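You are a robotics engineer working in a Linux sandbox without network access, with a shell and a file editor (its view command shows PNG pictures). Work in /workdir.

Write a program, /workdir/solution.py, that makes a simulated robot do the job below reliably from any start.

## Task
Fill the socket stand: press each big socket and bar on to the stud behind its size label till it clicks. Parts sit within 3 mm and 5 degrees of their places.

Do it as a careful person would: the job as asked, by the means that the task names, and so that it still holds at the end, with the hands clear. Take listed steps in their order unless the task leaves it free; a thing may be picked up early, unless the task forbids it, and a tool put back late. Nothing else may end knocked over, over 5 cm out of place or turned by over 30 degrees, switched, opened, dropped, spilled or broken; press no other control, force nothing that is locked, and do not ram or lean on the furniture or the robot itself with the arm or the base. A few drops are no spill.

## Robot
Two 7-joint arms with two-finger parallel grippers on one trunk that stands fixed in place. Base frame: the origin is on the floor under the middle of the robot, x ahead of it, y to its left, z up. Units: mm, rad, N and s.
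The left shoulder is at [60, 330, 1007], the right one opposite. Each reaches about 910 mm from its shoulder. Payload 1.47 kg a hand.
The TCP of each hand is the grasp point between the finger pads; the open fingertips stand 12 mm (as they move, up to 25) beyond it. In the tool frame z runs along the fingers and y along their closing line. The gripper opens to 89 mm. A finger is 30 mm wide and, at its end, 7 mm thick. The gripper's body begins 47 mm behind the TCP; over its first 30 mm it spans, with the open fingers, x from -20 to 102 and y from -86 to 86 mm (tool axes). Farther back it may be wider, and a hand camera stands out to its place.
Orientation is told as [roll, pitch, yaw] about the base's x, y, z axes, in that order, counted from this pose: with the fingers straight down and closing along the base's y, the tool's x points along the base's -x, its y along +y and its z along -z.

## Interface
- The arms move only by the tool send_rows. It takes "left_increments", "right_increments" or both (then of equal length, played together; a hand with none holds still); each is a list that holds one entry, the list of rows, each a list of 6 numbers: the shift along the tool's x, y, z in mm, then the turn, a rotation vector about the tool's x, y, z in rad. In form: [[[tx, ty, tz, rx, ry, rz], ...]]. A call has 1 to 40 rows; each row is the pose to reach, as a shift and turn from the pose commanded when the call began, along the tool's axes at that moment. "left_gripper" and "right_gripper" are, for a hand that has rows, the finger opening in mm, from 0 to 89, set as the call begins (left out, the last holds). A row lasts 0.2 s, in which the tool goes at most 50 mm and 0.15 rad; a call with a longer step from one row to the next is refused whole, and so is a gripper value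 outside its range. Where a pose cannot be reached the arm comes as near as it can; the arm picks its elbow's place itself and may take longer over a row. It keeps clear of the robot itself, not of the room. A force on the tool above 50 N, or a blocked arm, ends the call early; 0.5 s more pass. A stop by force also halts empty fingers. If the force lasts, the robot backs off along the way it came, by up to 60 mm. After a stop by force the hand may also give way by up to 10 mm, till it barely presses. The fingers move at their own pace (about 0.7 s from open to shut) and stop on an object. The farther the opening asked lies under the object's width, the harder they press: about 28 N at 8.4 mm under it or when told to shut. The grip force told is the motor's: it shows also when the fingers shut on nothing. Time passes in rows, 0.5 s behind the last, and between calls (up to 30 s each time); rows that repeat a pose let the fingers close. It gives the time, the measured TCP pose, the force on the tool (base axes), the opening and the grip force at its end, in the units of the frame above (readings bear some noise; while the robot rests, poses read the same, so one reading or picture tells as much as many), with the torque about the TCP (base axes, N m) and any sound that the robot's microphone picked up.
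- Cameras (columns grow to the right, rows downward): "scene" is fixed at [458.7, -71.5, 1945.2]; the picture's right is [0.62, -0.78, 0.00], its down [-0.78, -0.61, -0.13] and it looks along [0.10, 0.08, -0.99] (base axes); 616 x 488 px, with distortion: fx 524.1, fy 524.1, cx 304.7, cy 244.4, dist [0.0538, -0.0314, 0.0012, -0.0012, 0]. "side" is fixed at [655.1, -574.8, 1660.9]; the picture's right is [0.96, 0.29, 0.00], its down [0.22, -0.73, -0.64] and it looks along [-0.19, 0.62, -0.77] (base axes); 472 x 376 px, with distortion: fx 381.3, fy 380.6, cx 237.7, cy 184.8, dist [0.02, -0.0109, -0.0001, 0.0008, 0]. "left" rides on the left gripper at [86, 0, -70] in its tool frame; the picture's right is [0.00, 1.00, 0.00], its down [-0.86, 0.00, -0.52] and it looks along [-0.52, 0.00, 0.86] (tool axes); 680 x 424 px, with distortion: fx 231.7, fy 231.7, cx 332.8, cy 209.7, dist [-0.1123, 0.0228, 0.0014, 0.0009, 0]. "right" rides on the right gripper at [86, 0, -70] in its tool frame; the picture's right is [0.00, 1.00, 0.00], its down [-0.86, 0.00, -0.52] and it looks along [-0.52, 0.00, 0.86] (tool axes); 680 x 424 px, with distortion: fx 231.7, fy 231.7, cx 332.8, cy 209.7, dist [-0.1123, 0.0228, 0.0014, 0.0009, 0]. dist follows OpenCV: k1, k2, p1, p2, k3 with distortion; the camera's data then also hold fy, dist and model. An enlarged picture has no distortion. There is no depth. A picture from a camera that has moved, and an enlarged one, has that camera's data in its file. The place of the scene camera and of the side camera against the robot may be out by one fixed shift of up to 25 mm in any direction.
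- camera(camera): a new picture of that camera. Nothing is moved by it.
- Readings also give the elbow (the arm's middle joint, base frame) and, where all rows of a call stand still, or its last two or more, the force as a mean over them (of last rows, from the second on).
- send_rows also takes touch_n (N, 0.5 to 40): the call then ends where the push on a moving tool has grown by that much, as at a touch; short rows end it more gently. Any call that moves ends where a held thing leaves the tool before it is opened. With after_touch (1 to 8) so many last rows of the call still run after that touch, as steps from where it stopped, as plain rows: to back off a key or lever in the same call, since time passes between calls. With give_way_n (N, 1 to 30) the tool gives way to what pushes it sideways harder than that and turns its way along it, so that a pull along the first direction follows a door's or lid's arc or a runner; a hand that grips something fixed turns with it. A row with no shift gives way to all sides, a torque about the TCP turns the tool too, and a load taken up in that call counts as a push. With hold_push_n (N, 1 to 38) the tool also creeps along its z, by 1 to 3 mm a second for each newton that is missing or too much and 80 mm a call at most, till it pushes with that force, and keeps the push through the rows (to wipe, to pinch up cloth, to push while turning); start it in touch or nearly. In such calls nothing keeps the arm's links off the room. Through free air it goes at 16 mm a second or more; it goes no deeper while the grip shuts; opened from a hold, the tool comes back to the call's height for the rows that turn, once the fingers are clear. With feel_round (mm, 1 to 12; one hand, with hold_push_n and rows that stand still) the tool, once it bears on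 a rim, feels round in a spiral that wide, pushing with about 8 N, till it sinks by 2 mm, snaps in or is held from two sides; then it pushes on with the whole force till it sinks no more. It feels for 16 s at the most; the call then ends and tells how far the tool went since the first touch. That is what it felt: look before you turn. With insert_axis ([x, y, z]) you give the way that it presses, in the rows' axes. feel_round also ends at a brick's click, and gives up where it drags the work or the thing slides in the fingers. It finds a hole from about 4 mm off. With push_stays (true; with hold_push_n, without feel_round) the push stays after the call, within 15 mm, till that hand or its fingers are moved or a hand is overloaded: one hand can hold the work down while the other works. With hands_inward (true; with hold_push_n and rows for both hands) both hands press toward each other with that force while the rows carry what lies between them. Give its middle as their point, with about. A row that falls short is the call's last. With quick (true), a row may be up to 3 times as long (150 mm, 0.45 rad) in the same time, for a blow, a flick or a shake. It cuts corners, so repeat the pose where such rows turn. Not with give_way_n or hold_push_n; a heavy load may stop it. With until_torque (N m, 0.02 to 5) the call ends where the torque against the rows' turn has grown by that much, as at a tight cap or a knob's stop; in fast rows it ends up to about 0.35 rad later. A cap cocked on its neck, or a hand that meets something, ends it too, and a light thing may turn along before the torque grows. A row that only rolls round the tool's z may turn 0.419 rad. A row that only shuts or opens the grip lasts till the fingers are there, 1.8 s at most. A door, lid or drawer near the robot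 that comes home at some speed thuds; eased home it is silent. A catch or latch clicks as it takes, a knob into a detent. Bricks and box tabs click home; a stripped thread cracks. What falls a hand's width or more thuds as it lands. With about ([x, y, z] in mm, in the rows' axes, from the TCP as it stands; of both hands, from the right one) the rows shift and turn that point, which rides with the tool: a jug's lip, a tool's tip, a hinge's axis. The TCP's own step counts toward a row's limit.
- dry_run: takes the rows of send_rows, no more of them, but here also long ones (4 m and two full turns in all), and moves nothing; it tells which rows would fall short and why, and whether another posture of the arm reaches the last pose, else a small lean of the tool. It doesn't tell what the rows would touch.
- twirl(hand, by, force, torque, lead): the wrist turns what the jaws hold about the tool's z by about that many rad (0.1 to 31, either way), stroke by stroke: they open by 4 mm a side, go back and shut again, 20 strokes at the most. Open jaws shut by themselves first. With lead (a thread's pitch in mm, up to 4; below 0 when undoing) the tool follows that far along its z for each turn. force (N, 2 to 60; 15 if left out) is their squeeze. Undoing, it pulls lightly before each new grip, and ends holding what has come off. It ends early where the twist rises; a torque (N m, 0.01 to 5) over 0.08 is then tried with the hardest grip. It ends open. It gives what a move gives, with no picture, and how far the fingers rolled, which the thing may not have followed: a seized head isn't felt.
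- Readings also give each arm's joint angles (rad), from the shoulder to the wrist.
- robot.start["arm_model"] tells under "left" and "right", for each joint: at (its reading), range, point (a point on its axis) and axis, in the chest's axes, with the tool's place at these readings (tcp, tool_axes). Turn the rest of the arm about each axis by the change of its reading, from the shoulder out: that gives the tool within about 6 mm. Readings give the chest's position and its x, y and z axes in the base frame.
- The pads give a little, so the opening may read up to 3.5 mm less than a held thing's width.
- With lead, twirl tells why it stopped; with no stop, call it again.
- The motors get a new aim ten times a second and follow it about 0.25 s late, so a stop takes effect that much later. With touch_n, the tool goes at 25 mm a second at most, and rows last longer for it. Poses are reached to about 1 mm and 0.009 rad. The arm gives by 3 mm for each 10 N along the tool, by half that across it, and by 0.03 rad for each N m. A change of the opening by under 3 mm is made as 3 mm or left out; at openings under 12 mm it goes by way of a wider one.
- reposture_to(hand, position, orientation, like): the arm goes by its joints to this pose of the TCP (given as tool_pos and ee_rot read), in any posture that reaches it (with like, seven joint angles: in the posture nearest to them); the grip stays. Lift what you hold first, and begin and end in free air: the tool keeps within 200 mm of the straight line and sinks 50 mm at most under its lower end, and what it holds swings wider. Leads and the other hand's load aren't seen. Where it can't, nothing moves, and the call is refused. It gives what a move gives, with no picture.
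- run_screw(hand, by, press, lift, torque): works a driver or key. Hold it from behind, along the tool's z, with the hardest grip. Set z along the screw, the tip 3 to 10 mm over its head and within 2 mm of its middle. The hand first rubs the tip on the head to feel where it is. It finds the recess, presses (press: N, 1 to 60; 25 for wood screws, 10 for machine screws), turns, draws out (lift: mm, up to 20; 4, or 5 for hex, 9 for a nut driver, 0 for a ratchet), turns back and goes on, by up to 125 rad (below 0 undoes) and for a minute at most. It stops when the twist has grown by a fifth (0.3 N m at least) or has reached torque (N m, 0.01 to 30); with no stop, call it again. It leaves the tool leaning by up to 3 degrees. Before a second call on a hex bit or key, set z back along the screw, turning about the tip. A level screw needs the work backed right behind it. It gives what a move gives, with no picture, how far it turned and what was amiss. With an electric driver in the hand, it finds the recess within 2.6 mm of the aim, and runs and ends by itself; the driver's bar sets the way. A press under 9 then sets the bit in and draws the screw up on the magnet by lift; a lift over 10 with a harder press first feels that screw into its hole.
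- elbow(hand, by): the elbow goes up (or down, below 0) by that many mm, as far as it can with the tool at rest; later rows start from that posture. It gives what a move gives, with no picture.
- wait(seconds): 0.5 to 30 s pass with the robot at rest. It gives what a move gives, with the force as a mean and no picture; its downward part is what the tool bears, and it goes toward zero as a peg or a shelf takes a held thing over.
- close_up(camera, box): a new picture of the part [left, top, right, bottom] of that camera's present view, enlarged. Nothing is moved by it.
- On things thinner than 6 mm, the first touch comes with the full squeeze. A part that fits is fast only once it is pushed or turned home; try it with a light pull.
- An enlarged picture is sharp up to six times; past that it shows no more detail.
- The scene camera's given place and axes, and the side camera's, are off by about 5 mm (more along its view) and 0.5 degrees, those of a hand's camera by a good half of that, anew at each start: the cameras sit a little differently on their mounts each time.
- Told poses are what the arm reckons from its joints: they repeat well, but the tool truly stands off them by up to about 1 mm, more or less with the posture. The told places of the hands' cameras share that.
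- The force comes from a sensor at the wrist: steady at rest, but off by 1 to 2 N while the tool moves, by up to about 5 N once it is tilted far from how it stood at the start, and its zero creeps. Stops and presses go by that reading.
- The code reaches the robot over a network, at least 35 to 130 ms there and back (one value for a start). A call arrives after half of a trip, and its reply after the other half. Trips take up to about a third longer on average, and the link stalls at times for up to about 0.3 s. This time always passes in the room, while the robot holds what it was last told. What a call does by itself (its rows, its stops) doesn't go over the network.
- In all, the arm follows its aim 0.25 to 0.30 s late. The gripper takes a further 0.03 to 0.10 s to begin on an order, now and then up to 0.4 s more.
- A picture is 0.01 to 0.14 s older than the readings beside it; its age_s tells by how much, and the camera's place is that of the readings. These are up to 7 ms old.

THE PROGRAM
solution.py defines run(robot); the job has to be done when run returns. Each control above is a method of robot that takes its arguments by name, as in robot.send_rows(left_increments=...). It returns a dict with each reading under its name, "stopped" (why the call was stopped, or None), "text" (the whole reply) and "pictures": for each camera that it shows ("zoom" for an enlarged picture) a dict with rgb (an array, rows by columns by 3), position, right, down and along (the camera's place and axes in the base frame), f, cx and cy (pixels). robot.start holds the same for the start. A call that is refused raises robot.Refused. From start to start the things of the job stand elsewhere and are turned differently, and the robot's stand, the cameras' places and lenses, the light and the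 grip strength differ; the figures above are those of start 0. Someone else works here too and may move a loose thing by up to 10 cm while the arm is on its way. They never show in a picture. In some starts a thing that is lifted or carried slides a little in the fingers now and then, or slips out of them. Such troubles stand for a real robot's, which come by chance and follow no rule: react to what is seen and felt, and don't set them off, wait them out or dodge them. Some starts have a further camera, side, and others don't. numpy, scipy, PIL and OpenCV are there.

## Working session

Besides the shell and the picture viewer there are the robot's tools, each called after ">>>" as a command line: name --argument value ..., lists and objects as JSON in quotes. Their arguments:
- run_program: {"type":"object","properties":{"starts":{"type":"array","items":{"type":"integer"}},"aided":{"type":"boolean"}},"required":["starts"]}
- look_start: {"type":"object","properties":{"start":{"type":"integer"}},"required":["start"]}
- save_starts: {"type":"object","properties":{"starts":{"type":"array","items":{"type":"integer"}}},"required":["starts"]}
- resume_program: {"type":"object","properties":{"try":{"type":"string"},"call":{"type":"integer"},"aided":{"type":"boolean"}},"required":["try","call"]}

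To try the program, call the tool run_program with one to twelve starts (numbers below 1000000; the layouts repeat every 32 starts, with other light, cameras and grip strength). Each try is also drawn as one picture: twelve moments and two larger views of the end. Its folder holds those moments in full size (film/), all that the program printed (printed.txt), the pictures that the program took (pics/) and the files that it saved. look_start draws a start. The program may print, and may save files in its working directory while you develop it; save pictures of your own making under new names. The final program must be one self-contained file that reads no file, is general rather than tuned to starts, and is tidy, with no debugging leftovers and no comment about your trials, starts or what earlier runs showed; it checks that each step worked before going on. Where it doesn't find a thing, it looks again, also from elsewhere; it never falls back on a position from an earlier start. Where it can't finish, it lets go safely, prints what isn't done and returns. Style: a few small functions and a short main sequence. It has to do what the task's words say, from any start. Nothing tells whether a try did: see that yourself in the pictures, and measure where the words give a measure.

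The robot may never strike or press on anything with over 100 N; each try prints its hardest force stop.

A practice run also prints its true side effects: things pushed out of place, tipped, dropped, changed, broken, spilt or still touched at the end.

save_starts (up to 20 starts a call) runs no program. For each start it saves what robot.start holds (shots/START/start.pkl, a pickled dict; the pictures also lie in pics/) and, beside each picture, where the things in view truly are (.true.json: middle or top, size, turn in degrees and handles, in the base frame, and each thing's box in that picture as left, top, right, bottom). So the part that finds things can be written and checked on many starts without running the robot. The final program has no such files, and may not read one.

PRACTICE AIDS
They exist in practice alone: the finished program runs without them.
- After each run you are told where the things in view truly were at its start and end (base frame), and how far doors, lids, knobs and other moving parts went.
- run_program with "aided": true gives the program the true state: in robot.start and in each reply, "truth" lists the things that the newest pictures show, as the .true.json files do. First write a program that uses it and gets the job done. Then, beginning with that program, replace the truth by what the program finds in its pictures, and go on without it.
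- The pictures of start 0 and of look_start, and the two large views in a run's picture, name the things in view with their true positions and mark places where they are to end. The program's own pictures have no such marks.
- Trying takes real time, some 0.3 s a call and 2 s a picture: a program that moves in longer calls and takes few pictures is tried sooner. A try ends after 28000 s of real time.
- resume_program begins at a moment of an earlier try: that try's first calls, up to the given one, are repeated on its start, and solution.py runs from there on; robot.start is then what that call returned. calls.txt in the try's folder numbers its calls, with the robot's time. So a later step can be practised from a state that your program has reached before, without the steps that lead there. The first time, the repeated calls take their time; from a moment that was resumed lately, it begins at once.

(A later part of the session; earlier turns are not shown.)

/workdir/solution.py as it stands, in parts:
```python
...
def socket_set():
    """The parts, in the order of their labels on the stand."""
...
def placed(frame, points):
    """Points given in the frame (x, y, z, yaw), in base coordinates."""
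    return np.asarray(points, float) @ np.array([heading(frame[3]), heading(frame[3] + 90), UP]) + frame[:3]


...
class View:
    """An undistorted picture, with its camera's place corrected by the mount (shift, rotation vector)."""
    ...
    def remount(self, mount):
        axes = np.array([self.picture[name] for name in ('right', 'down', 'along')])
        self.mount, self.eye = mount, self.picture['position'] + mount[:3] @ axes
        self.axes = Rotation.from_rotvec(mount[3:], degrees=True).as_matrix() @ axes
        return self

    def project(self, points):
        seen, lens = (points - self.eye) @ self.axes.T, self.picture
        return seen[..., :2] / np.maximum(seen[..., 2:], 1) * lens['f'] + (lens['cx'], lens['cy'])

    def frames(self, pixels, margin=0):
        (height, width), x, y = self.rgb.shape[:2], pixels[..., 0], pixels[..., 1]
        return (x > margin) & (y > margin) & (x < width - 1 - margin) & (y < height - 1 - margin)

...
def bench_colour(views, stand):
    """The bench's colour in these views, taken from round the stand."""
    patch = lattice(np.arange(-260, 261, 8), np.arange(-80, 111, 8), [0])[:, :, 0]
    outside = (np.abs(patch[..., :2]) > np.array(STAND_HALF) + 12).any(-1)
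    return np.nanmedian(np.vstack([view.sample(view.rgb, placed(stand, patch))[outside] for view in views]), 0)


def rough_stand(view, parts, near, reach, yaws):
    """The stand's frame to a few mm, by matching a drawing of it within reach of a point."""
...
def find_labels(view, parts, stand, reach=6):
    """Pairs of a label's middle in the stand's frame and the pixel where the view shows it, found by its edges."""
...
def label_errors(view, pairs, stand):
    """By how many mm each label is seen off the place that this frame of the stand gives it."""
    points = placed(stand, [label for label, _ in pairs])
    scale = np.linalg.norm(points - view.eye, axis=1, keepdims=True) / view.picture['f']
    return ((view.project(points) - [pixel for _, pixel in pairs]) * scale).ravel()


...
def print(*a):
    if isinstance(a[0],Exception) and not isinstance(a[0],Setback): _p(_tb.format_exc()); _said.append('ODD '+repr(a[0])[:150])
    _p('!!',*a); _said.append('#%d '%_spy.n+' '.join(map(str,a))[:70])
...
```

>>> run_program --starts '[650,685,718,752,785,822]'

```text
start 650: the program ran to its end; ended at 1028 s after 567 calls; force stops 0; side effects: none; picture: runs/033_start650/film.png
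truly, at the start (base frame, mm): socket stand middle [534.0, -25.0, 916.0], turned 82.0 degrees; short ten millimetre socket middle [542.0, 197.0, 919.0], turned -86.0 degrees; short twelve millimetre socket middle [440.0, 305.0, 919.0], turned -102.0 degrees; short thirteen millimetre socket middle [466.0, -337.0, 919.0], turned -98.0 degrees; short fourteen millimetre socket middle [515.0, -279.0, 919.0], turned -115.0 degrees; short fifteen millimetre socket middle [455.0, -267.0, 919.0], turned -141.0 degrees; short seventeen millimetre socket middle [517.0, -344.0, 919.0], turned -104.0 degrees; short nineteen millimetre socket middle [468.0, 203.0, 919.0], turned -88.0 degrees; short twenty-two millimetre socket middle [522.0, 246.0, 919.0], turned -96.0 degrees; deep thirteen millimetre socket middle [592.0, -290.0, 911.0], turned -145.0 degrees; deep seventeen millimetre socket middle [600.0, 271.0, 938.0], turned -74.0 degrees; deep nineteen millimetre socket middle [499.0, 320.0, 938.0], turned -102.0 degrees; deep twenty-one millimetre socket middle [647.0, 226.0, 938.0], turned -84.0 degrees; deep twenty-four millimetre socket middle [595.0, 337.0, 938.0], turned -89.0 degrees; short half-inch bar middle [589.0, -358.0, 937.0], turned -111.0 degrees; long half-inch bar middle [672.0, -237.0, 962.0], turned -105.0 degrees
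truly, at the end (base frame, mm): socket stand middle [534.0, -25.0, 916.0], turned 82.0 degrees; short ten millimetre socket middle [539.0, -181.0, 939.0], turned -100.0 degrees; short twelve millimetre socket middle [545.0, -137.0, 939.0], turned 173.0 degrees; short thirteen millimetre socket middle [551.0, -94.0, 939.0], turned -6.0 degrees; short fourteen millimetre socket middle [557.0, -50.0, 939.0], turned -97.0 degrees; short fifteen millimetre socket middle [562.0, -6.0, 939.0], turned -97.0 degrees; short seventeen millimetre socket middle [568.0, 37.0, 939.0], turned -9.0 degrees; short nineteen millimetre socket middle [574.0, 81.0, 939.0], turned 173.0 degrees; short twenty-two millimetre socket middle [580.0, 125.0, 939.0], turned -9.0 degrees; deep thirteen millimetre socket middle [472.0, -168.0, 958.0], turned -100.0 degrees; deep seventeen millimetre socket middle [479.0, -118.0, 958.0], turned -97.0 degrees; deep nineteen millimetre socket middle [485.0, -69.0, 959.0], turned 82.0 degrees; deep twenty-one millimetre socket middle [492.0, -19.0, 959.0], turned -97.0 degrees; deep twenty-four millimetre socket middle [499.0, 31.0, 959.0], turned 171.0 degrees; short half-inch bar middle [505.0, 80.0, 958.0], turned -7.0 degrees; long half-inch bar middle [512.0, 130.0, 983.0], turned -96.0 degrees
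the left arm was stopped: stopped in row 14 (left hand): the held thing left the tool; the commanded pose is now the measured one
Not on their studs: none

start 685: the program ran to its end; ended at 977 s after 552 calls; force stops 0; side effects: none; picture: runs/033_start685/film.png
truly, at the start (base frame, mm): socket stand middle [587.0, 108.0, 916.0], turned -90.0 degrees; short ten millimetre socket middle [603.0, 342.0, 919.0], turned -78.0 degrees; short twelve millimetre socket middle [503.0, 404.0, 919.0], turned -95.0 degrees; short thirteen millimetre socket middle [516.0, -157.0, 911.0], turned 90.0 degrees; short fourteen millimetre socket middle [571.0, -128.0, 919.0], turned -130.0 degrees; short fifteen millimetre socket middle [487.0, -94.0, 919.0], turned -107.0 degrees; short seventeen millimetre socket middle [652.0, -199.0, 912.0], turned 112.0 degrees; short nineteen millimetre socket middle [524.0, 341.0, 919.0], turned -72.0 degrees; short twenty-two millimetre socket middle [575.0, 436.0, 919.0], turned -87.0 degrees; deep thirteen millimetre socket middle [679.0, -147.0, 938.0], turned -129.0 degrees; deep seventeen millimetre socket middle [648.0, 435.0, 938.0], turned -91.0 degrees; deep nineteen millimetre socket middle [511.0, 452.0, 938.0], turned -89.0 degrees; deep twenty-one millimetre socket middle [672.0, 341.0, 914.0], turned 112.0 degrees; deep twenty-four millimetre socket middle [644.0, 487.0, 938.0], turned -107.0 degrees; short half-inch bar middle [649.0, -260.0, 937.0], turned -90.0 degrees; long half-inch bar middle [744.0, -70.0, 962.0], turned -106.0 degrees
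truly, at the end (base frame, mm): socket stand middle [588.0, 108.0, 916.0], turned -90.0 degrees; short ten millimetre socket middle [561.0, 261.0, 939.0], turned -88.0 degrees; short twelve millimetre socket middle [561.0, 217.0, 939.0], turned -92.0 degrees; short thirteen millimetre socket middle [561.0, 173.0, 939.0], turned -91.0 degrees; short fourteen millimetre socket middle [561.0, 129.0, 939.0], turned -89.0 degrees; short fifteen millimetre socket middle [562.0, 85.0, 939.0], turned -89.0 degrees; short seventeen millimetre socket middle [562.0, 41.0, 939.0], turned -91.0 degrees; short nineteen millimetre socket middle [562.0, -3.0, 939.0], turned -89.0 degrees; short twenty-two millimetre socket middle [562.0, -47.0, 939.0], turned -180.0 degrees; deep thirteen millimetre socket middle [628.0, 258.0, 959.0], turned -88.0 degrees; deep seventeen millimetre socket middle [629.0, 208.0, 959.0], turned -91.0 degrees; deep nineteen millimetre socket middle [630.0, 157.0, 959.0], turned 180.0 degrees; deep twenty-one millimetre socket middle [630.0, 108.0, 959.0], turned 91.0 degrees; deep twenty-four millimetre socket middle [630.0, 58.0, 959.0], turned -179.0 degrees; short half-inch bar middle [630.0, 8.0, 958.0], turned 0.0 degrees; long half-inch bar middle [630.0, -42.0, 983.0], turned -88.0 degrees
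Not on their studs: none

start 718: the program ran to its end; ended at 1215 s after 710 calls; force stops 0; side effects: none; picture: runs/033_start718/film.png
truly, at the start (base frame, mm): socket stand middle [513.0, 112.0, 916.0], turned -91.0 degrees; short ten millimetre socket middle [640.0, 228.0, 911.0], turned -18.0 degrees; short twelve millimetre socket middle [504.0, 401.0, 911.0], turned 77.0 degrees; short thirteen millimetre socket middle [464.0, -171.0, 919.0], turned -117.0 degrees; short fourteen millimetre socket middle [658.0, 17.0, 919.0], turned -80.0 degrees; short fifteen millimetre socket middle [479.0, -114.0, 919.0], turned -127.0 degrees; short seventeen millimetre socket middle [619.0, -111.0, 919.0], turned -141.0 degrees; short nineteen millimetre socket middle [473.0, 335.0, 913.0], turned -9.0 degrees; short twenty-two millimetre socket middle [572.0, 405.0, 919.0], turned -94.0 degrees; deep thirteen millimetre socket middle [680.0, -74.0, 938.0], turned -71.0 degrees; deep seventeen millimetre socket middle [560.0, 461.0, 938.0], turned -96.0 degrees; deep nineteen millimetre socket middle [509.0, 515.0, 938.0], turned -125.0 degrees; deep twenty-one millimetre socket middle [633.0, 335.0, 914.0], turned -50.0 degrees; deep twenty-four millimetre socket middle [633.0, 476.0, 938.0], turned -55.0 degrees; short half-inch bar middle [733.0, -241.0, 910.0], turned -68.0 degrees; long half-inch bar middle [618.0, -174.0, 962.0], turned -60.0 degrees
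truly, at the end (base frame, mm): socket stand middle [513.0, 112.0, 916.0], turned -91.0 degrees; short ten millimetre socket middle [488.0, 266.0, 939.0], turned 90.0 degrees; short twelve millimetre socket middle [488.0, 222.0, 939.0], turned -3.0 degrees; short thirteen millimetre socket middle [487.0, 178.0, 939.0], turned -90.0 degrees; short fourteen millimetre socket middle [487.0, 134.0, 939.0], turned -90.0 degrees; short fifteen millimetre socket middle [486.0, 90.0, 939.0], turned -90.0 degrees; short seventeen millimetre socket middle [486.0, 46.0, 939.0], turned -89.0 degrees; short nineteen millimetre socket middle [485.0, 2.0, 939.0], turned 90.0 degrees; short twenty-two millimetre socket middle [485.0, -42.0, 939.0], turned -91.0 degrees; deep thirteen millimetre socket middle [556.0, 261.0, 959.0], turned -2.0 degrees; deep seventeen millimetre socket middle [556.0, 211.0, 959.0], turned 180.0 degrees; deep nineteen millimetre socket middle [556.0, 161.0, 959.0], turned 179.0 degrees; deep twenty-one millimetre socket middle [555.0, 111.0, 959.0], turned 89.0 degrees; deep twenty-four millimetre socket middle [555.0, 61.0, 959.0], turned -91.0 degrees; short half-inch bar middle [554.0, 11.0, 958.0], turned 0.0 degrees; long half-inch bar middle [553.0, -39.0, 983.0], turned -90.0 degrees
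14 is gone
the left arm was stopped: stopped in row 9 (left hand): the held thing left the tool; the commanded pose is now the measured one
Not on their studs: none

start 752: the program ran to its end; ended at 1205 s after 717 calls; force stops 0; side effects: none; picture: runs/033_start752/film.png
truly, at the start (base frame, mm): socket stand middle [494.0, -35.0, 916.0], turned -88.0 degrees; short ten millimetre socket middle [505.0, 215.0, 919.0], turned -54.0 degrees; short twelve millimetre socket middle [384.0, 205.0, 919.0], turned -105.0 degrees; short thirteen millimetre socket middle [444.0, -313.0, 911.0], turned -77.0 degrees; short fourteen millimetre socket middle [494.0, -305.0, 919.0], turned -86.0 degrees; short fifteen millimetre socket middle [400.0, -256.0, 919.0], turned -133.0 degrees; short seventeen millimetre socket middle [602.0, -190.0, 919.0], turned -110.0 degrees; short nineteen millimetre socket middle [433.0, 210.0, 913.0], turned 78.0 degrees; short twenty-two millimetre socket middle [484.0, 279.0, 919.0], turned -95.0 degrees; deep thirteen millimetre socket middle [552.0, -281.0, 938.0], turned -123.0 degrees; deep seventeen millimetre socket middle [581.0, 253.0, 912.0], turned -167.0 degrees; deep nineteen millimetre socket middle [446.0, 350.0, 913.0], turned 162.0 degrees; deep twenty-one millimetre socket middle [562.0, 186.0, 938.0], turned -81.0 degrees; deep twenty-four millimetre socket middle [575.0, 340.0, 938.0], turned -106.0 degrees; short half-inch bar middle [546.0, -378.0, 910.0], turned 105.0 degrees; long half-inch bar middle [634.0, -263.0, 962.0], turned -93.0 degrees
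truly, at the end (base frame, mm): socket stand middle [494.0, -35.0, 916.0], turned -88.0 degrees; short ten millimetre socket middle [462.0, 118.0, 939.0], turned -87.0 degrees; short twelve millimetre socket middle [463.0, 74.0, 939.0], turned -177.0 degrees; short thirteen millimetre socket middle [465.0, 30.0, 939.0], turned 92.0 degrees; short fourteen millimetre socket middle [467.0, -14.0, 939.0], turned 94.0 degrees; short fifteen millimetre socket middle [469.0, -58.0, 939.0], turned -86.0 degrees; short seventeen millimetre socket middle [471.0, -102.0, 939.0], turned 3.0 degrees; short nineteen millimetre socket middle [473.0, -146.0, 939.0], turned 94.0 degrees; short twenty-two millimetre socket middle [475.0, -190.0, 939.0], turned -177.0 degrees; deep thirteen millimetre socket middle [530.0, 117.0, 959.0], turned -87.0 degrees; deep seventeen millimetre socket middle [532.0, 67.0, 959.0], turned 92.0 degrees; deep nineteen millimetre socket middle [534.0, 17.0, 959.0], turned 93.0 degrees; deep twenty-one millimetre socket middle [536.0, -33.0, 959.0], turned -86.0 degrees; deep twenty-four millimetre socket middle [538.0, -83.0, 959.0], turned -179.0 degrees; short half-inch bar middle [540.0, -133.0, 958.0], turned -89.0 degrees; long half-inch bar middle [542.0, -183.0, 983.0], turned -87.0 degrees
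12 is gone
the right arm was stopped: stopped in row 9 (right hand): the held thing left the tool; the commanded pose is now the measured one
the left arm was stopped: stopped in row 5 (left hand): the held thing left the tool; the commanded pose is now the measured one
Not on their studs: none

start 785: the program ran to its end; ended at 955 s after 566 calls; force stops 0; side effects: none; picture: runs/033_start785/film.png
truly, at the start (base frame, mm): socket stand middle [595.0, 119.0, 916.0], turned 87.0 degrees; short ten millimetre socket middle [566.0, 375.0, 919.0], turned -52.0 degrees; short twelve millimetre socket middle [497.0, 444.0, 919.0], turned -95.0 degrees; short thirteen millimetre socket middle [523.0, -188.0, 919.0], turned -121.0 degrees; short fourteen millimetre socket middle [480.0, -129.0, 919.0], turned -111.0 degrees; short fifteen millimetre socket middle [524.0, -116.0, 919.0], turned -105.0 degrees; short seventeen millimetre socket middle [653.0, -114.0, 919.0], turned -113.0 degrees; short nineteen millimetre socket middle [502.0, 339.0, 919.0], turned -100.0 degrees; short twenty-two millimetre socket middle [567.0, 435.0, 919.0], turned -121.0 degrees; deep thirteen millimetre socket middle [737.0, 8.0, 938.0], turned -112.0 degrees; deep seventeen millimetre socket middle [664.0, 411.0, 938.0], turned -84.0 degrees; deep nineteen millimetre socket middle [656.0, 465.0, 938.0], turned -97.0 degrees; deep twenty-one millimetre socket middle [646.0, 359.0, 938.0], turned -86.0 degrees; deep twenty-four millimetre socket middle [570.0, 519.0, 916.0], turned -3.0 degrees; short half-inch bar middle [628.0, -195.0, 910.0], turned -95.0 degrees; long half-inch bar middle [767.0, -56.0, 962.0], turned -86.0 degrees
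truly, at the end (base frame, mm): socket stand middle [595.0, 119.0, 916.0], turned 87.0 degrees; short ten millimetre socket middle [613.0, -36.0, 939.0], turned -92.0 degrees; short twelve millimetre socket middle [615.0, 8.0, 939.0], turned 175.0 degrees; short thirteen millimetre socket middle [618.0, 52.0, 939.0], turned -95.0 degrees; short fourteen millimetre socket middle [620.0, 95.0, 939.0], turned 177.0 degrees; short fifteen millimetre socket middle [622.0, 139.0, 939.0], turned -95.0 degrees; short seventeen millimetre socket middle [625.0, 184.0, 939.0], turned -2.0 degrees; short nineteen millimetre socket middle [627.0, 227.0, 939.0], turned 177.0 degrees; short twenty-two millimetre socket middle [629.0, 271.0, 939.0], turned 176.0 degrees; deep thirteen millimetre socket middle [545.0, -29.0, 959.0], turned -93.0 degrees; deep seventeen millimetre socket middle [548.0, 21.0, 958.0], turned 175.0 degrees; deep nineteen millimetre socket middle [551.0, 71.0, 959.0], turned 176.0 degrees; deep twenty-one millimetre socket middle [554.0, 121.0, 959.0], turned 176.0 degrees; deep twenty-four millimetre socket middle [556.0, 171.0, 959.0], turned 176.0 degrees; short half-inch bar middle [558.0, 221.0, 958.0], turned 86.0 degrees; long half-inch bar middle [561.0, 271.0, 983.0], turned -93.0 degrees
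10 is gone
Not on their studs: none

start 822: the program ran to its end; ended at 227 s after 125 calls; force stops 0; side effects: none; picture: runs/033_start822/film.png
truly, at the start (base frame, mm): socket stand middle [594.0, -34.0, 916.0], turned -94.0 degrees; short ten millimetre socket middle [486.0, 119.0, 919.0], turned -75.0 degrees; short twelve millimetre socket middle [554.0, 308.0, 919.0], turned -119.0 degrees; short thirteen millimetre socket middle [506.0, -349.0, 911.0], turned 19.0 degrees; short fourteen millimetre socket middle [637.0, -263.0, 919.0], turned -131.0 degrees; short fifteen millimetre socket middle [483.0, -284.0, 919.0], turned -117.0 degrees; short seventeen millimetre socket middle [621.0, -366.0, 912.0], turned 83.0 degrees; short nineteen millimetre socket middle [504.0, 205.0, 919.0], turned -84.0 degrees; short twenty-two millimetre socket middle [587.0, 249.0, 919.0], turned -88.0 degrees; deep thirteen millimetre socket middle [780.0, -153.0, 938.0], turned -86.0 degrees; deep seventeen millimetre socket middle [633.0, 190.0, 938.0], turned -98.0 degrees; deep nineteen millimetre socket middle [624.0, 345.0, 938.0], turned -108.0 degrees; deep twenty-one millimetre socket middle [688.0, 209.0, 938.0], turned -48.0 degrees; deep twenty-four millimetre socket middle [704.0, 292.0, 938.0], turned -88.0 degrees; short half-inch bar middle [684.0, -335.0, 910.0], turned -57.0 degrees; long half-inch bar middle [723.0, -255.0, 962.0], turned -109.0 degrees
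truly, at the end (base frame, mm): socket stand middle [594.0, -34.0, 916.0], turned -94.0 degrees; short ten millimetre socket middle [486.0, 119.0, 919.0], turned -75.0 degrees; short twelve millimetre socket middle [554.0, 308.0, 919.0], turned -119.0 degrees; short thirteen millimetre socket middle [506.0, -349.0, 911.0], turned 19.0 degrees; short fourteen millimetre socket middle [637.0, -263.0, 919.0], turned -131.0 degrees; short fifteen millimetre socket middle [483.0, -284.0, 919.0], turned -117.0 degrees; short seventeen millimetre socket middle [621.0, -366.0, 912.0], turned 83.0 degrees; short nineteen millimetre socket middle [504.0, 205.0, 919.0], turned -84.0 degrees; short twenty-two millimetre socket middle [587.0, 249.0, 919.0], turned -88.0 degrees; deep thirteen millimetre socket middle [780.0, -153.0, 938.0], turned -86.0 degrees; deep seventeen millimetre socket middle [633.0, 190.0, 938.0], turned -98.0 degrees; deep nineteen millimetre socket middle [624.0, 345.0, 938.0], turned -108.0 degrees; deep twenty-one millimetre socket middle [688.0, 209.0, 938.0], turned -48.0 degrees; deep twenty-four millimetre socket middle [704.0, 292.0, 938.0], turned -88.0 degrees; short half-inch bar middle [684.0, -335.0, 910.0], turned -57.0 degrees; long half-inch bar middle [723.0, -255.0, 962.0], turned -109.0 degrees
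the views of the stand do not agree
the views of the stand do not agree
the views of the stand do not agree
the views of the stand do not agree
the views of the stand do not agree
the views of the stand do not agree
the views of the stand do not agree
the views of the stand do not agree
the views of the stand do not agree
the views of the stand do not agree
Not on their studs: ['10', '12', '13', '14', '15', '17', '19', '22', '13 deep', '17 deep', '19 deep', '21 deep', '24 deep', 'bar 75', 'bar 125']
```

```bash
cd /workdir && head -30 runs/033_start822/calls.txt; ls runs/033_start822/pics | head -30; cat runs/033_start822/pics/$(ls runs/033_start822/pics | grep zoom.json | head -1)
```

```text
1 1.2 s send_rows
2 6.2 s send_rows
3 8.1 s send_rows
4 9.3 s send_rows
5 14.2 s send_rows
6 15.2 s elbow
7 17.0 s send_rows
8 17.0 s camera
9 22.6 s send_rows
10 22.6 s close_up
11 26.2 s send_rows
12 26.3 s close_up
13 28.1 s send_rows
14 28.1 s close_up
15 32.0 s send_rows
16 32.8 s elbow
17 32.9 s close_up
18 34.9 s send_rows
19 38.2 s send_rows
20 38.3 s camera
21 43.6 s send_rows
22 43.7 s close_up
23 47.3 s send_rows
24 47.4 s close_up
25 49.2 s send_rows
26 49.2 s close_up
27 53.2 s send_rows
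28 54.0 s elbow
29 54.1 s close_up
30 56.0 s send_rows
000_left.json
000_left.png
000_right.json
000_right.png
000_scene.json
000_scene.png
000_side.json
000_side.png
010_scene.json
010_scene.png
013_zoom.json
013_zoom.png
015_zoom.json
015_zoom.png
018_zoom.json
018_zoom.png
021_zoom.json
021_zoom.png
025_scene.json
025_scene.png
028_zoom.json
028_zoom.png
030_zoom.json
030_zoom.png
033_zoom.json
033_zoom.png
036_zoom.json
036_zoom.png
040_scene.json
040_scene.png
{"position": [407.1, -9.2, 1141.0], "right": [-0.8463, 0.5328, 0.0029], "down": [0.457, 0.7231, 0.5178], "along": [0.2738, 0.4395, -0.8554], "f": 323.2, "cx": 539.7, "cy": 285.5, "age_s": 0.04}
```

View /workdir/runs/033_start822/film.png

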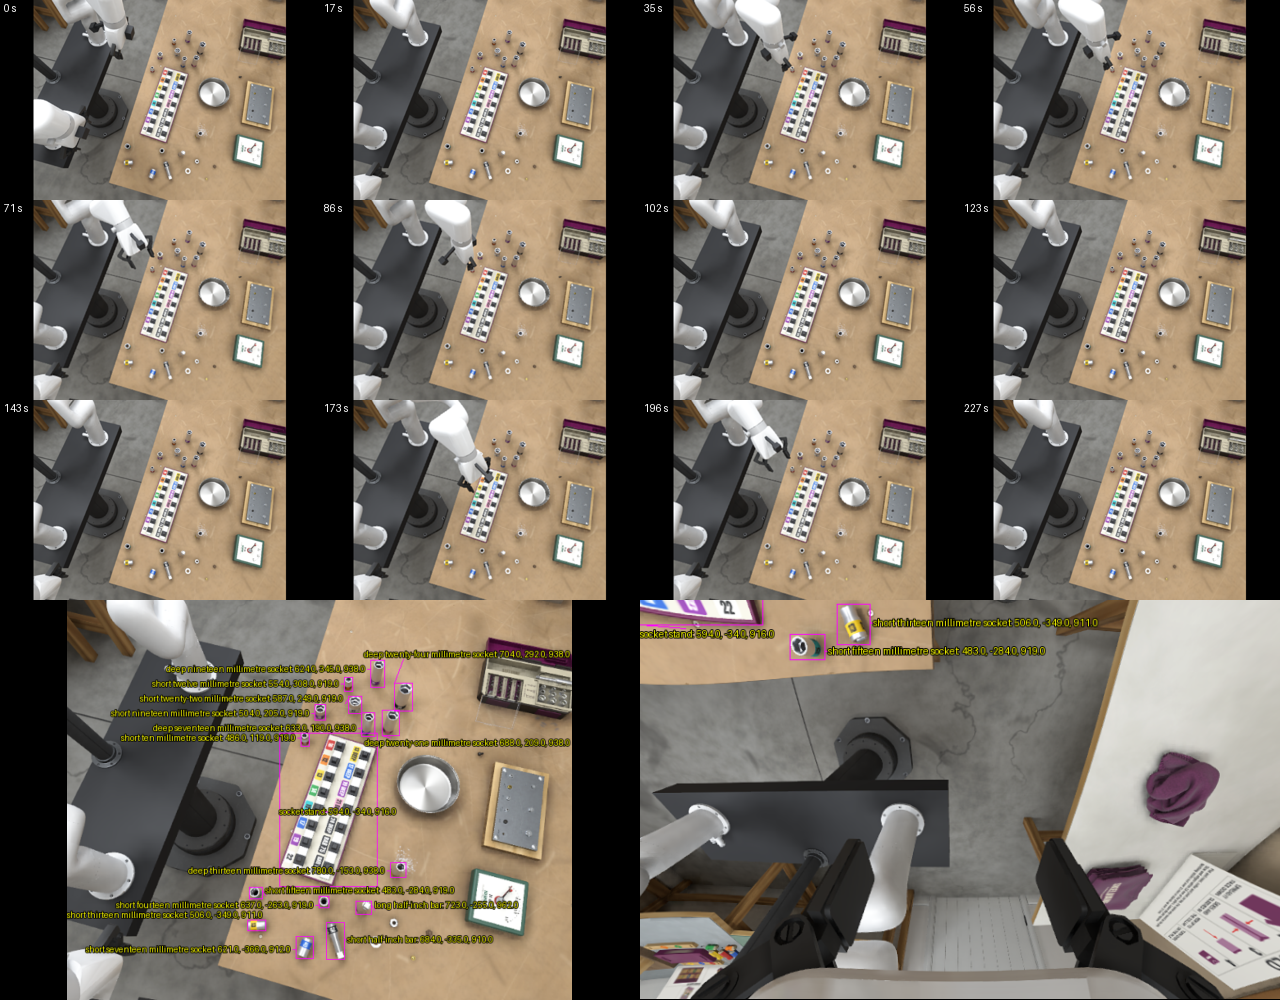

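```bash
cd /workdir && cat > tmp/cal822.py <<'E'
import sys,json,glob,numpy as np,cv2
sys.path.insert(0,'/workdir')
import solution as S
from solution import *
np.set_printoptions(precision=2,suppress=True,linewidth=200)
run_=sys.argv[1]
def load(f):
    p=json.load(open(f.replace('.png','.json'))); p['rgb']=cv2.imread(f)[...,::-1].copy()
    for k in('position','right','down','along'): p[k]=np.array(p[k])
    return p
sc=sorted(glob.glob(run_+'/pics/*_scene.png'))[1:]; zs=sorted(glob.glob(run_+'/pics/*_zoom.png'))
parts=socket_set()
for t in range(int(sys.argv[2])):
    fit,near=rough_stand(View(load(sc[t])),parts,np.array([580,0,900.]),300,range(0,360,4)); print('scene',fit,near)
    views=[];frames=[]
    for f in zs[4*t:4*t+4]:
        views.append(View(load(f))); q,near=rough_stand(views[-1],parts,near,45,near[3]+np.arange(-6,7)); frames.append(near); print('  ',f[-12:],'%.2f'%q,near)
    wood=bench_colour(views,near); views=[View(v.picture,np.zeros(6),wood) for v in views]
    pairs=[find_labels(v,parts,f) for v,f in zip(views,frames)]
    def errors(x): return np.concatenate([x[:3]/10,x[3:6]]+[label_errors(v.remount(x[:6]),p,x[6:]) for v,p in zip(views,pairs)])
    fit=least_squares(errors,np.r_[np.zeros(6),near],loss='soft_l1',f_scale=.3)
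    print('  fit',fit.x,'p85',np.percentile(np.abs(fit.fun),85),[len(p) for p in pairs],fit.status,fit.nfev)
    errors(fit.x); ims=[]
    for v,p in zip(views,pairs):
        print('    ',label_errors(v,p,fit.x[6:]))
        im=cv2.resize(v.rgb[...,::-1],None,fx=1,fy=1).copy()
        for l,px in p: cv2.circle(im,tuple(np.int32(px.round())),2,(0,0,255),-1); cv2.circle(im,tuple(np.int32(v.project(placed(fit.x[6:],l)).round())),4,(0,255,0),1)
        ims.append(im)
    if t==0: cv2.imwrite('tmp/cal.png',np.vstack([np.hstack(ims[:2]),np.hstack(ims[2:])]))
E
python3 tmp/cal822.py runs/033_start822 2; cat runs/033_start822/pics/000_left.json
```

```text
scene 0.60967785 [597.05 -27.61 900.   268.  ]
   013_zoom.png 0.52 [591.06 -27.19 900.   266.  ]
   015_zoom.png 0.54 [590.64 -33.18 900.   266.  ]
   018_zoom.png 0.58 [587.65 -32.97 900.   266.  ]
   021_zoom.png 0.57 [587.23 -38.95 900.   266.  ]
  fit [  1.61  -2.58 -12.07   0.13   0.3   -0.15 593.11 -34.94 900.12 266.19] p85 4.888925623933843 [9, 11, 9, 9] 2 20
     [ 0.   -0.02 -0.25 -0.33 -0.78 -0.46 -1.23 -0.83 -2.11 -1.43  0.1  -0.06 -0.37 -0.27  9.19  9.7   7.55  9.28]
     [  0.08   0.63   0.33   0.62   0.48   0.52   0.75   0.51   1.19   0.4    1.61   0.26   8.75  -4.42   0.16   0.34  -6.73   4.38  -5.14   2.98 -10.73   5.62]
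     [-0.52 -0.47 -0.2  -0.54  0.09 -0.78  0.28 -0.89  0.68 -1.19 -0.75 -0.67 -0.22 -1.04 -6.87  2.5  -4.97  1.32]
     [-0.04 -1.    0.13 -0.08  0.19  0.48  0.41  0.73  0.43  0.88 -2.5  -8.99  1.27  0.26 -0.34 -6.56  0.05 -4.44]
scene 0.60955983 [597.05 -27.61 900.   268.  ]
   028_zoom.png 0.53 [591.06 -27.19 900.   266.  ]
   030_zoom.png 0.51 [590.64 -33.18 900.   266.  ]
   033_zoom.png 0.58 [587.65 -32.97 900.   266.  ]
   036_zoom.png 0.58 [587.23 -38.95 900.   266.  ]
  fit [  1.8   -3.4  -11.91   0.21   0.34  -0.02 593.29 -34.93 899.9  266.25] p85 4.9723385559311675 [10, 11, 11, 9] 2 22
     [-0.11  0.05 -0.42 -0.15 -0.81 -0.34 -1.28 -0.73 -2.12 -1.29  0.09 -0.16  0.09 -0.11 -0.41 -0.22  9.96  9.06  8.56  8.57]
     [-0.04  0.79  0.24  0.84  0.34  0.79  0.66  0.83  0.98  0.64  1.59  0.49  8.31 -4.99  0.12  0.63 -6.45  5.18 -4.7   4.11 -9.93  7.18]
     [-0.47 -0.09 -0.26 -0.17  0.07 -0.3   0.29 -0.45  0.66 -0.61  1.06 -0.89 -0.61 -0.3  -0.3  -0.6   0.07 -0.67 -6.06  3.07 -4.49  1.46]
     [ 0.21 -0.41  0.45  0.36  0.54  0.93  0.81  1.29 -3.09 -8.06 -1.07 -9.57  1.91  0.72 -0.19 -5.92  0.11 -3.48]
{"position": [300.0, 69.1, 1223.9], "right": [0.0024, 1.0, 0.0003], "down": [0.8561, -0.0022, 0.5169], "along": [0.5169, -0.001, -0.8561], "f": 231.7, "cx": 332.8, "cy": 209.7, "fy": 231.7, "dist": [-0.1123, 0.0228, 0.0014, 0.0009, 0], "model": "radial", "age_s": 0.022}
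```

View /workdir/tmp/cal.png

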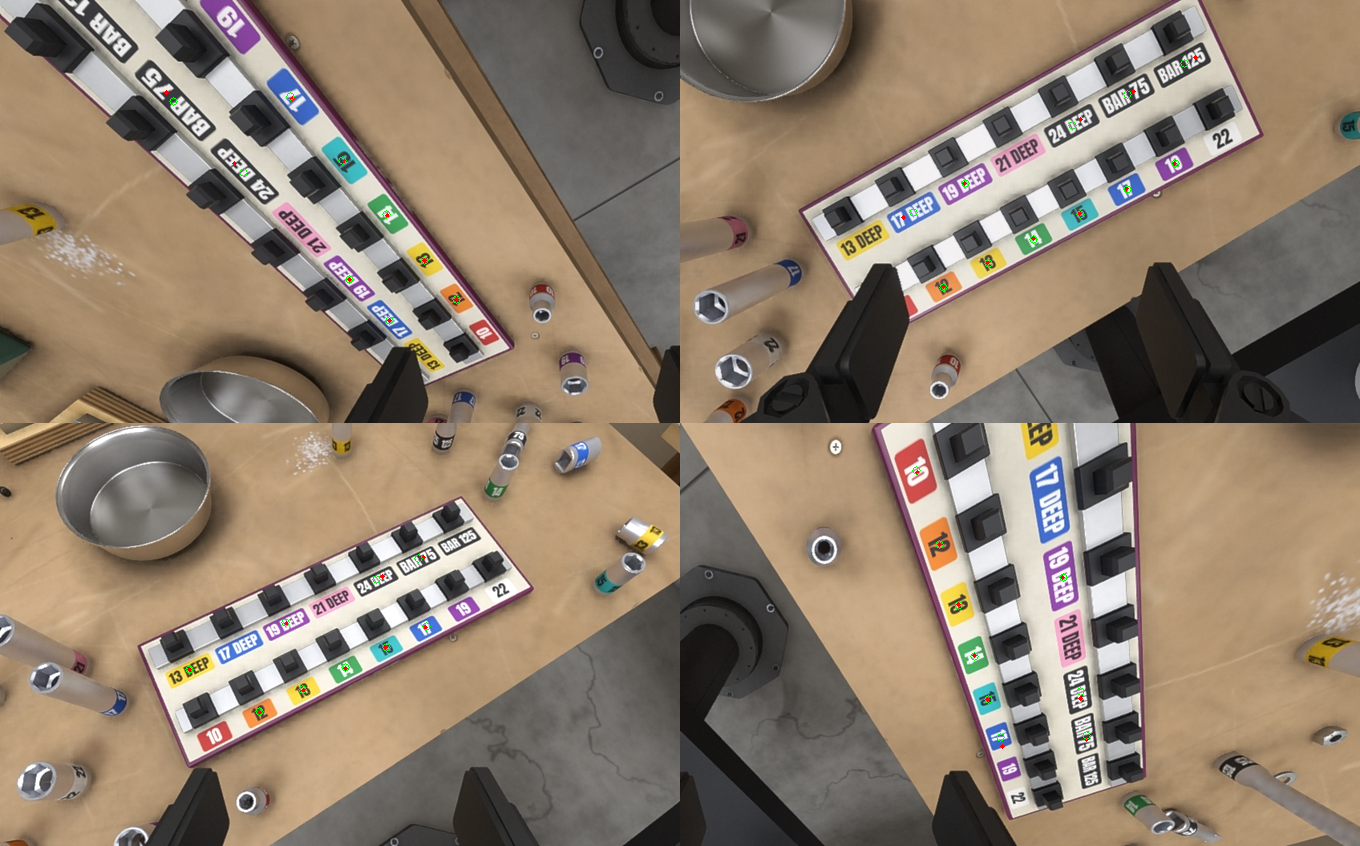

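```bash
cd /workdir && cp -r src src_v033 && cat > tmp/calrob.py <<'E'
import sys,json,glob,numpy as np,cv2
sys.path.insert(0,'/workdir')
from solution import *
np.set_printoptions(precision=1,suppress=True,linewidth=200)
def load(f):
    p=json.load(open(f.replace('.png','.json'))); p['rgb']=cv2.imread(f)[...,::-1].copy()
    for k in('position','right','down','along'): p[k]=np.array(p[k])
    return p
parts=socket_set()
def cal(pics,near,rounds):
    views=[];frames=[]
    for p in pics:
        views.append(View(p)); q,near=rough_stand(views[-1],parts,near,45,near[3]+np.arange(-6,7)); frames.append(near)
    wood=bench_colour(views,near); views=[View(v.picture,np.zeros(6),wood) for v in views]
    x=np.r_[np.zeros(6),near]; out=[]
    for r in range(rounds):
        pairs=[find_labels(v.remount(x[:6]),parts,f) for v,f in zip(views,frames)]
        if min(map(len,pairs))<1: out.append((9,x,0)); break
        def errors(x): return np.concatenate([x[:3]/10,x[3:6]]+[label_errors(v.remount(x[:6]),p,x[6:]) for v,p in zip(views,pairs)])
        fit=least_squares(errors,x,loss='soft_l1',f_scale=.3); x=fit.x; frames=[x[6:]]*4
        out.append((np.percentile(np.abs(fit.fun),85),x,min(map(len,pairs))))
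    return out
for run_ in sys.argv[2:]:
    sc=sorted(glob.glob(run_+'/pics/*_scene.png'))[1]; zs=sorted(glob.glob(run_+'/pics/*_zoom.png'))
    fit,near=rough_stand(View(load(sc)),parts,np.array([580,0,900.]),300,range(0,360,4))
    for a in (0,) if '822' in run_ else (0,1):
        pics=[load(f) for f in zs[4*a:4*a+4]]
        base=cal(pics,near,3); m=base[-1][1]
        line='%s %d fit %.2f m %s p85 %s n %d d %.2f'%(run_[-12:],a,fit,m[:6],[round(float(o[0]),2) for o in base],base[-1][2],np.abs(base[-1][1]-base[0][1])[6:9].max())
        for off in eval(sys.argv[1]):
            ps=[dict(p,position=p['position']+(m[2]-off)*p['along']) for p in pics]
            o=cal(ps,near,4); line+=' | %d: %s e%.1f'%(off,[round(float(k[0]),1) for k in o],np.abs(o[-1][1]-m)[6:9].max())
        print(line,flush=True)
E
time python3 tmp/calrob.py "(-22,-16,16,22)" runs/033_start*
```

```text
033_start650 0 fit 0.69 m [-0.   2.3  3.8  0.3 -0.1 -0.2] p85 [0.21, 0.22, 0.23] n 11 d 0.15 | -22: [5.3, 4.4, 4.7, 0.3] e0.7 | -16: [5.0, 5.0, 0.3, 0.2] e0.0 | 16: [2.6, 0.2, 0.2, 0.2] e0.0 | 22: [6.2, 3.7, 1.2, 0.3] e0.1
033_start650 1 fit 0.69 m [ 0.6  0.4  2.8  0.1 -0.1 -0. ] p85 [0.24, 0.26, 0.22] n 10 d 0.08 | -22: [5.7, 4.0, 2.8, 2.5] e4.6 | -16: [4.9, 4.2, 0.9, 0.2] e0.1 | 16: [3.8, 0.2, 0.2, 0.2] e0.0 | 22: [3.2, 3.8, 2.5, 0.9] e0.7
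033_start685 0 fit 0.69 m [-1.4 -0.9  0.7 -0.1  0.2 -0.1] p85 [0.23, 0.22, 0.22] n 10 d 0.07 | -22: [4.7, 4.1, 2.0, 0.2] e0.1 | -16: [4.4, 0.3, 0.2, 0.2] e0.0 | 16: [1.5, 0.3, 0.2, 0.2] e0.0 | 22: [9.0] e43.9
033_start685 1 fit 0.69 m [-1.2 -0.3  3.1  0.1 -0.  -0.2] p85 [0.21, 0.2, 0.2] n 10 d 0.15 | -22: [3.8, 0.3, 0.2, 0.2] e0.0 | -16: [4.7, 3.9, 0.2, 0.2] e0.0 | 16: [5.8, 3.8, 2.7, 0.9] e0.4 | 22: [17.0, 5.3, 5.2, 5.4] e13.6
033_start718 0 fit 0.64 m [ 0.1  0.6  3.3 -0.2 -0.   0. ] p85 [0.18, 0.2, 0.19] n 10 d 0.05 | -22: [3.6, 0.2, 0.2, 0.2] e0.0 | -16: [4.8, 0.3, 0.2, 0.2] e0.0 | 16: [3.2, 0.2, 0.2, 0.2] e0.0 | 22: [9.0] e17.6
033_start718 1 fit 0.64 m [-1.4  1.1 -0.7  0.  -0.2  0.5] p85 [0.24, 0.24, 0.26] n 11 d 0.07 | -22: [4.4, 2.8, 3.1, 2.6] e5.1 | -16: [5.1, 3.1, 0.3, 0.2] e0.0 | 16: [3.9, 0.7, 0.2, 0.2] e0.0 | 22: [4.0, 4.2, 1.8, 0.3] e0.1
033_start752 0 fit 0.67 m [ 2.6 -0.6 -5.5 -0.  -0.2  0.1] p85 [0.44, 0.36, 0.37] n 12 d 0.21 | -22: [4.6, 4.9, 0.4, 0.4] e0.0 | -16: [4.5, 1.8, 0.5, 0.4] e0.0 | 16: [3.4, 0.4, 0.4, 0.4] e0.0 | 22: [9.0] e45.0
033_start752 1 fit 0.67 m [ 2.2 -2.1  3.6  0.4 -0.2 -0.1] p85 [0.28, 0.3, 0.29] n 10 d 0.21 | -22: [4.6, 0.3, 0.3, 0.3] e0.0 | -16: [3.5, 0.3, 0.3, 0.3] e0.0 | 16: [4.1, 0.7, 0.3, 0.3] e0.0 | 22: [7.1, 5.0, 3.5, 4.7] e8.2
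033_start785 0 fit 0.71 m [-1.8 -2.1  3.2  0.2 -0.1 -0.3] p85 [0.2, 0.22, 0.22] n 11 d 0.06 | -22: [6.7, 3.8, 3.5, 2.0] e1.0 | -16: [4.4, 2.3, 0.2, 0.2] e0.1 | 16: [5.4, 0.2, 0.2, 0.2] e0.0 | 22: [6.4, 2.1, 0.2, 0.2] e0.0
033_start785 1 fit 0.71 m [-3.7  2.7  1.9 -0.   0.3  0.1] p85 [0.32, 0.32, 0.31] n 10 d 0.17 | -22: [4.4, 4.1, 3.6, 3.8] e4.3 | -16: [4.1, 1.5, 0.3, 0.3] e0.0 | 16: [1.2, 0.3, 0.3, 0.3] e0.0 | 22: [4.4, 3.4, 1.7, 0.3] e0.1
033_start822 0 fit 0.61 m [  0.9  -1.8 -12.4  -0.1   0.2  -0.2] p85 [4.89, 0.25, 0.26] n 11 d 1.84 | -22: [6.5, 0.5, 0.3, 0.3] e0.0 | -16: [5.2, 0.3, 0.3, 0.3] e0.0 | 16: [1.2, 0.3, 0.3, 0.3] e0.0 | 22: [5.3, 1.2, 0.3, 0.3] e0.0
real	1m48.476s
user	1m45.914s
sys	0m2.416s
```

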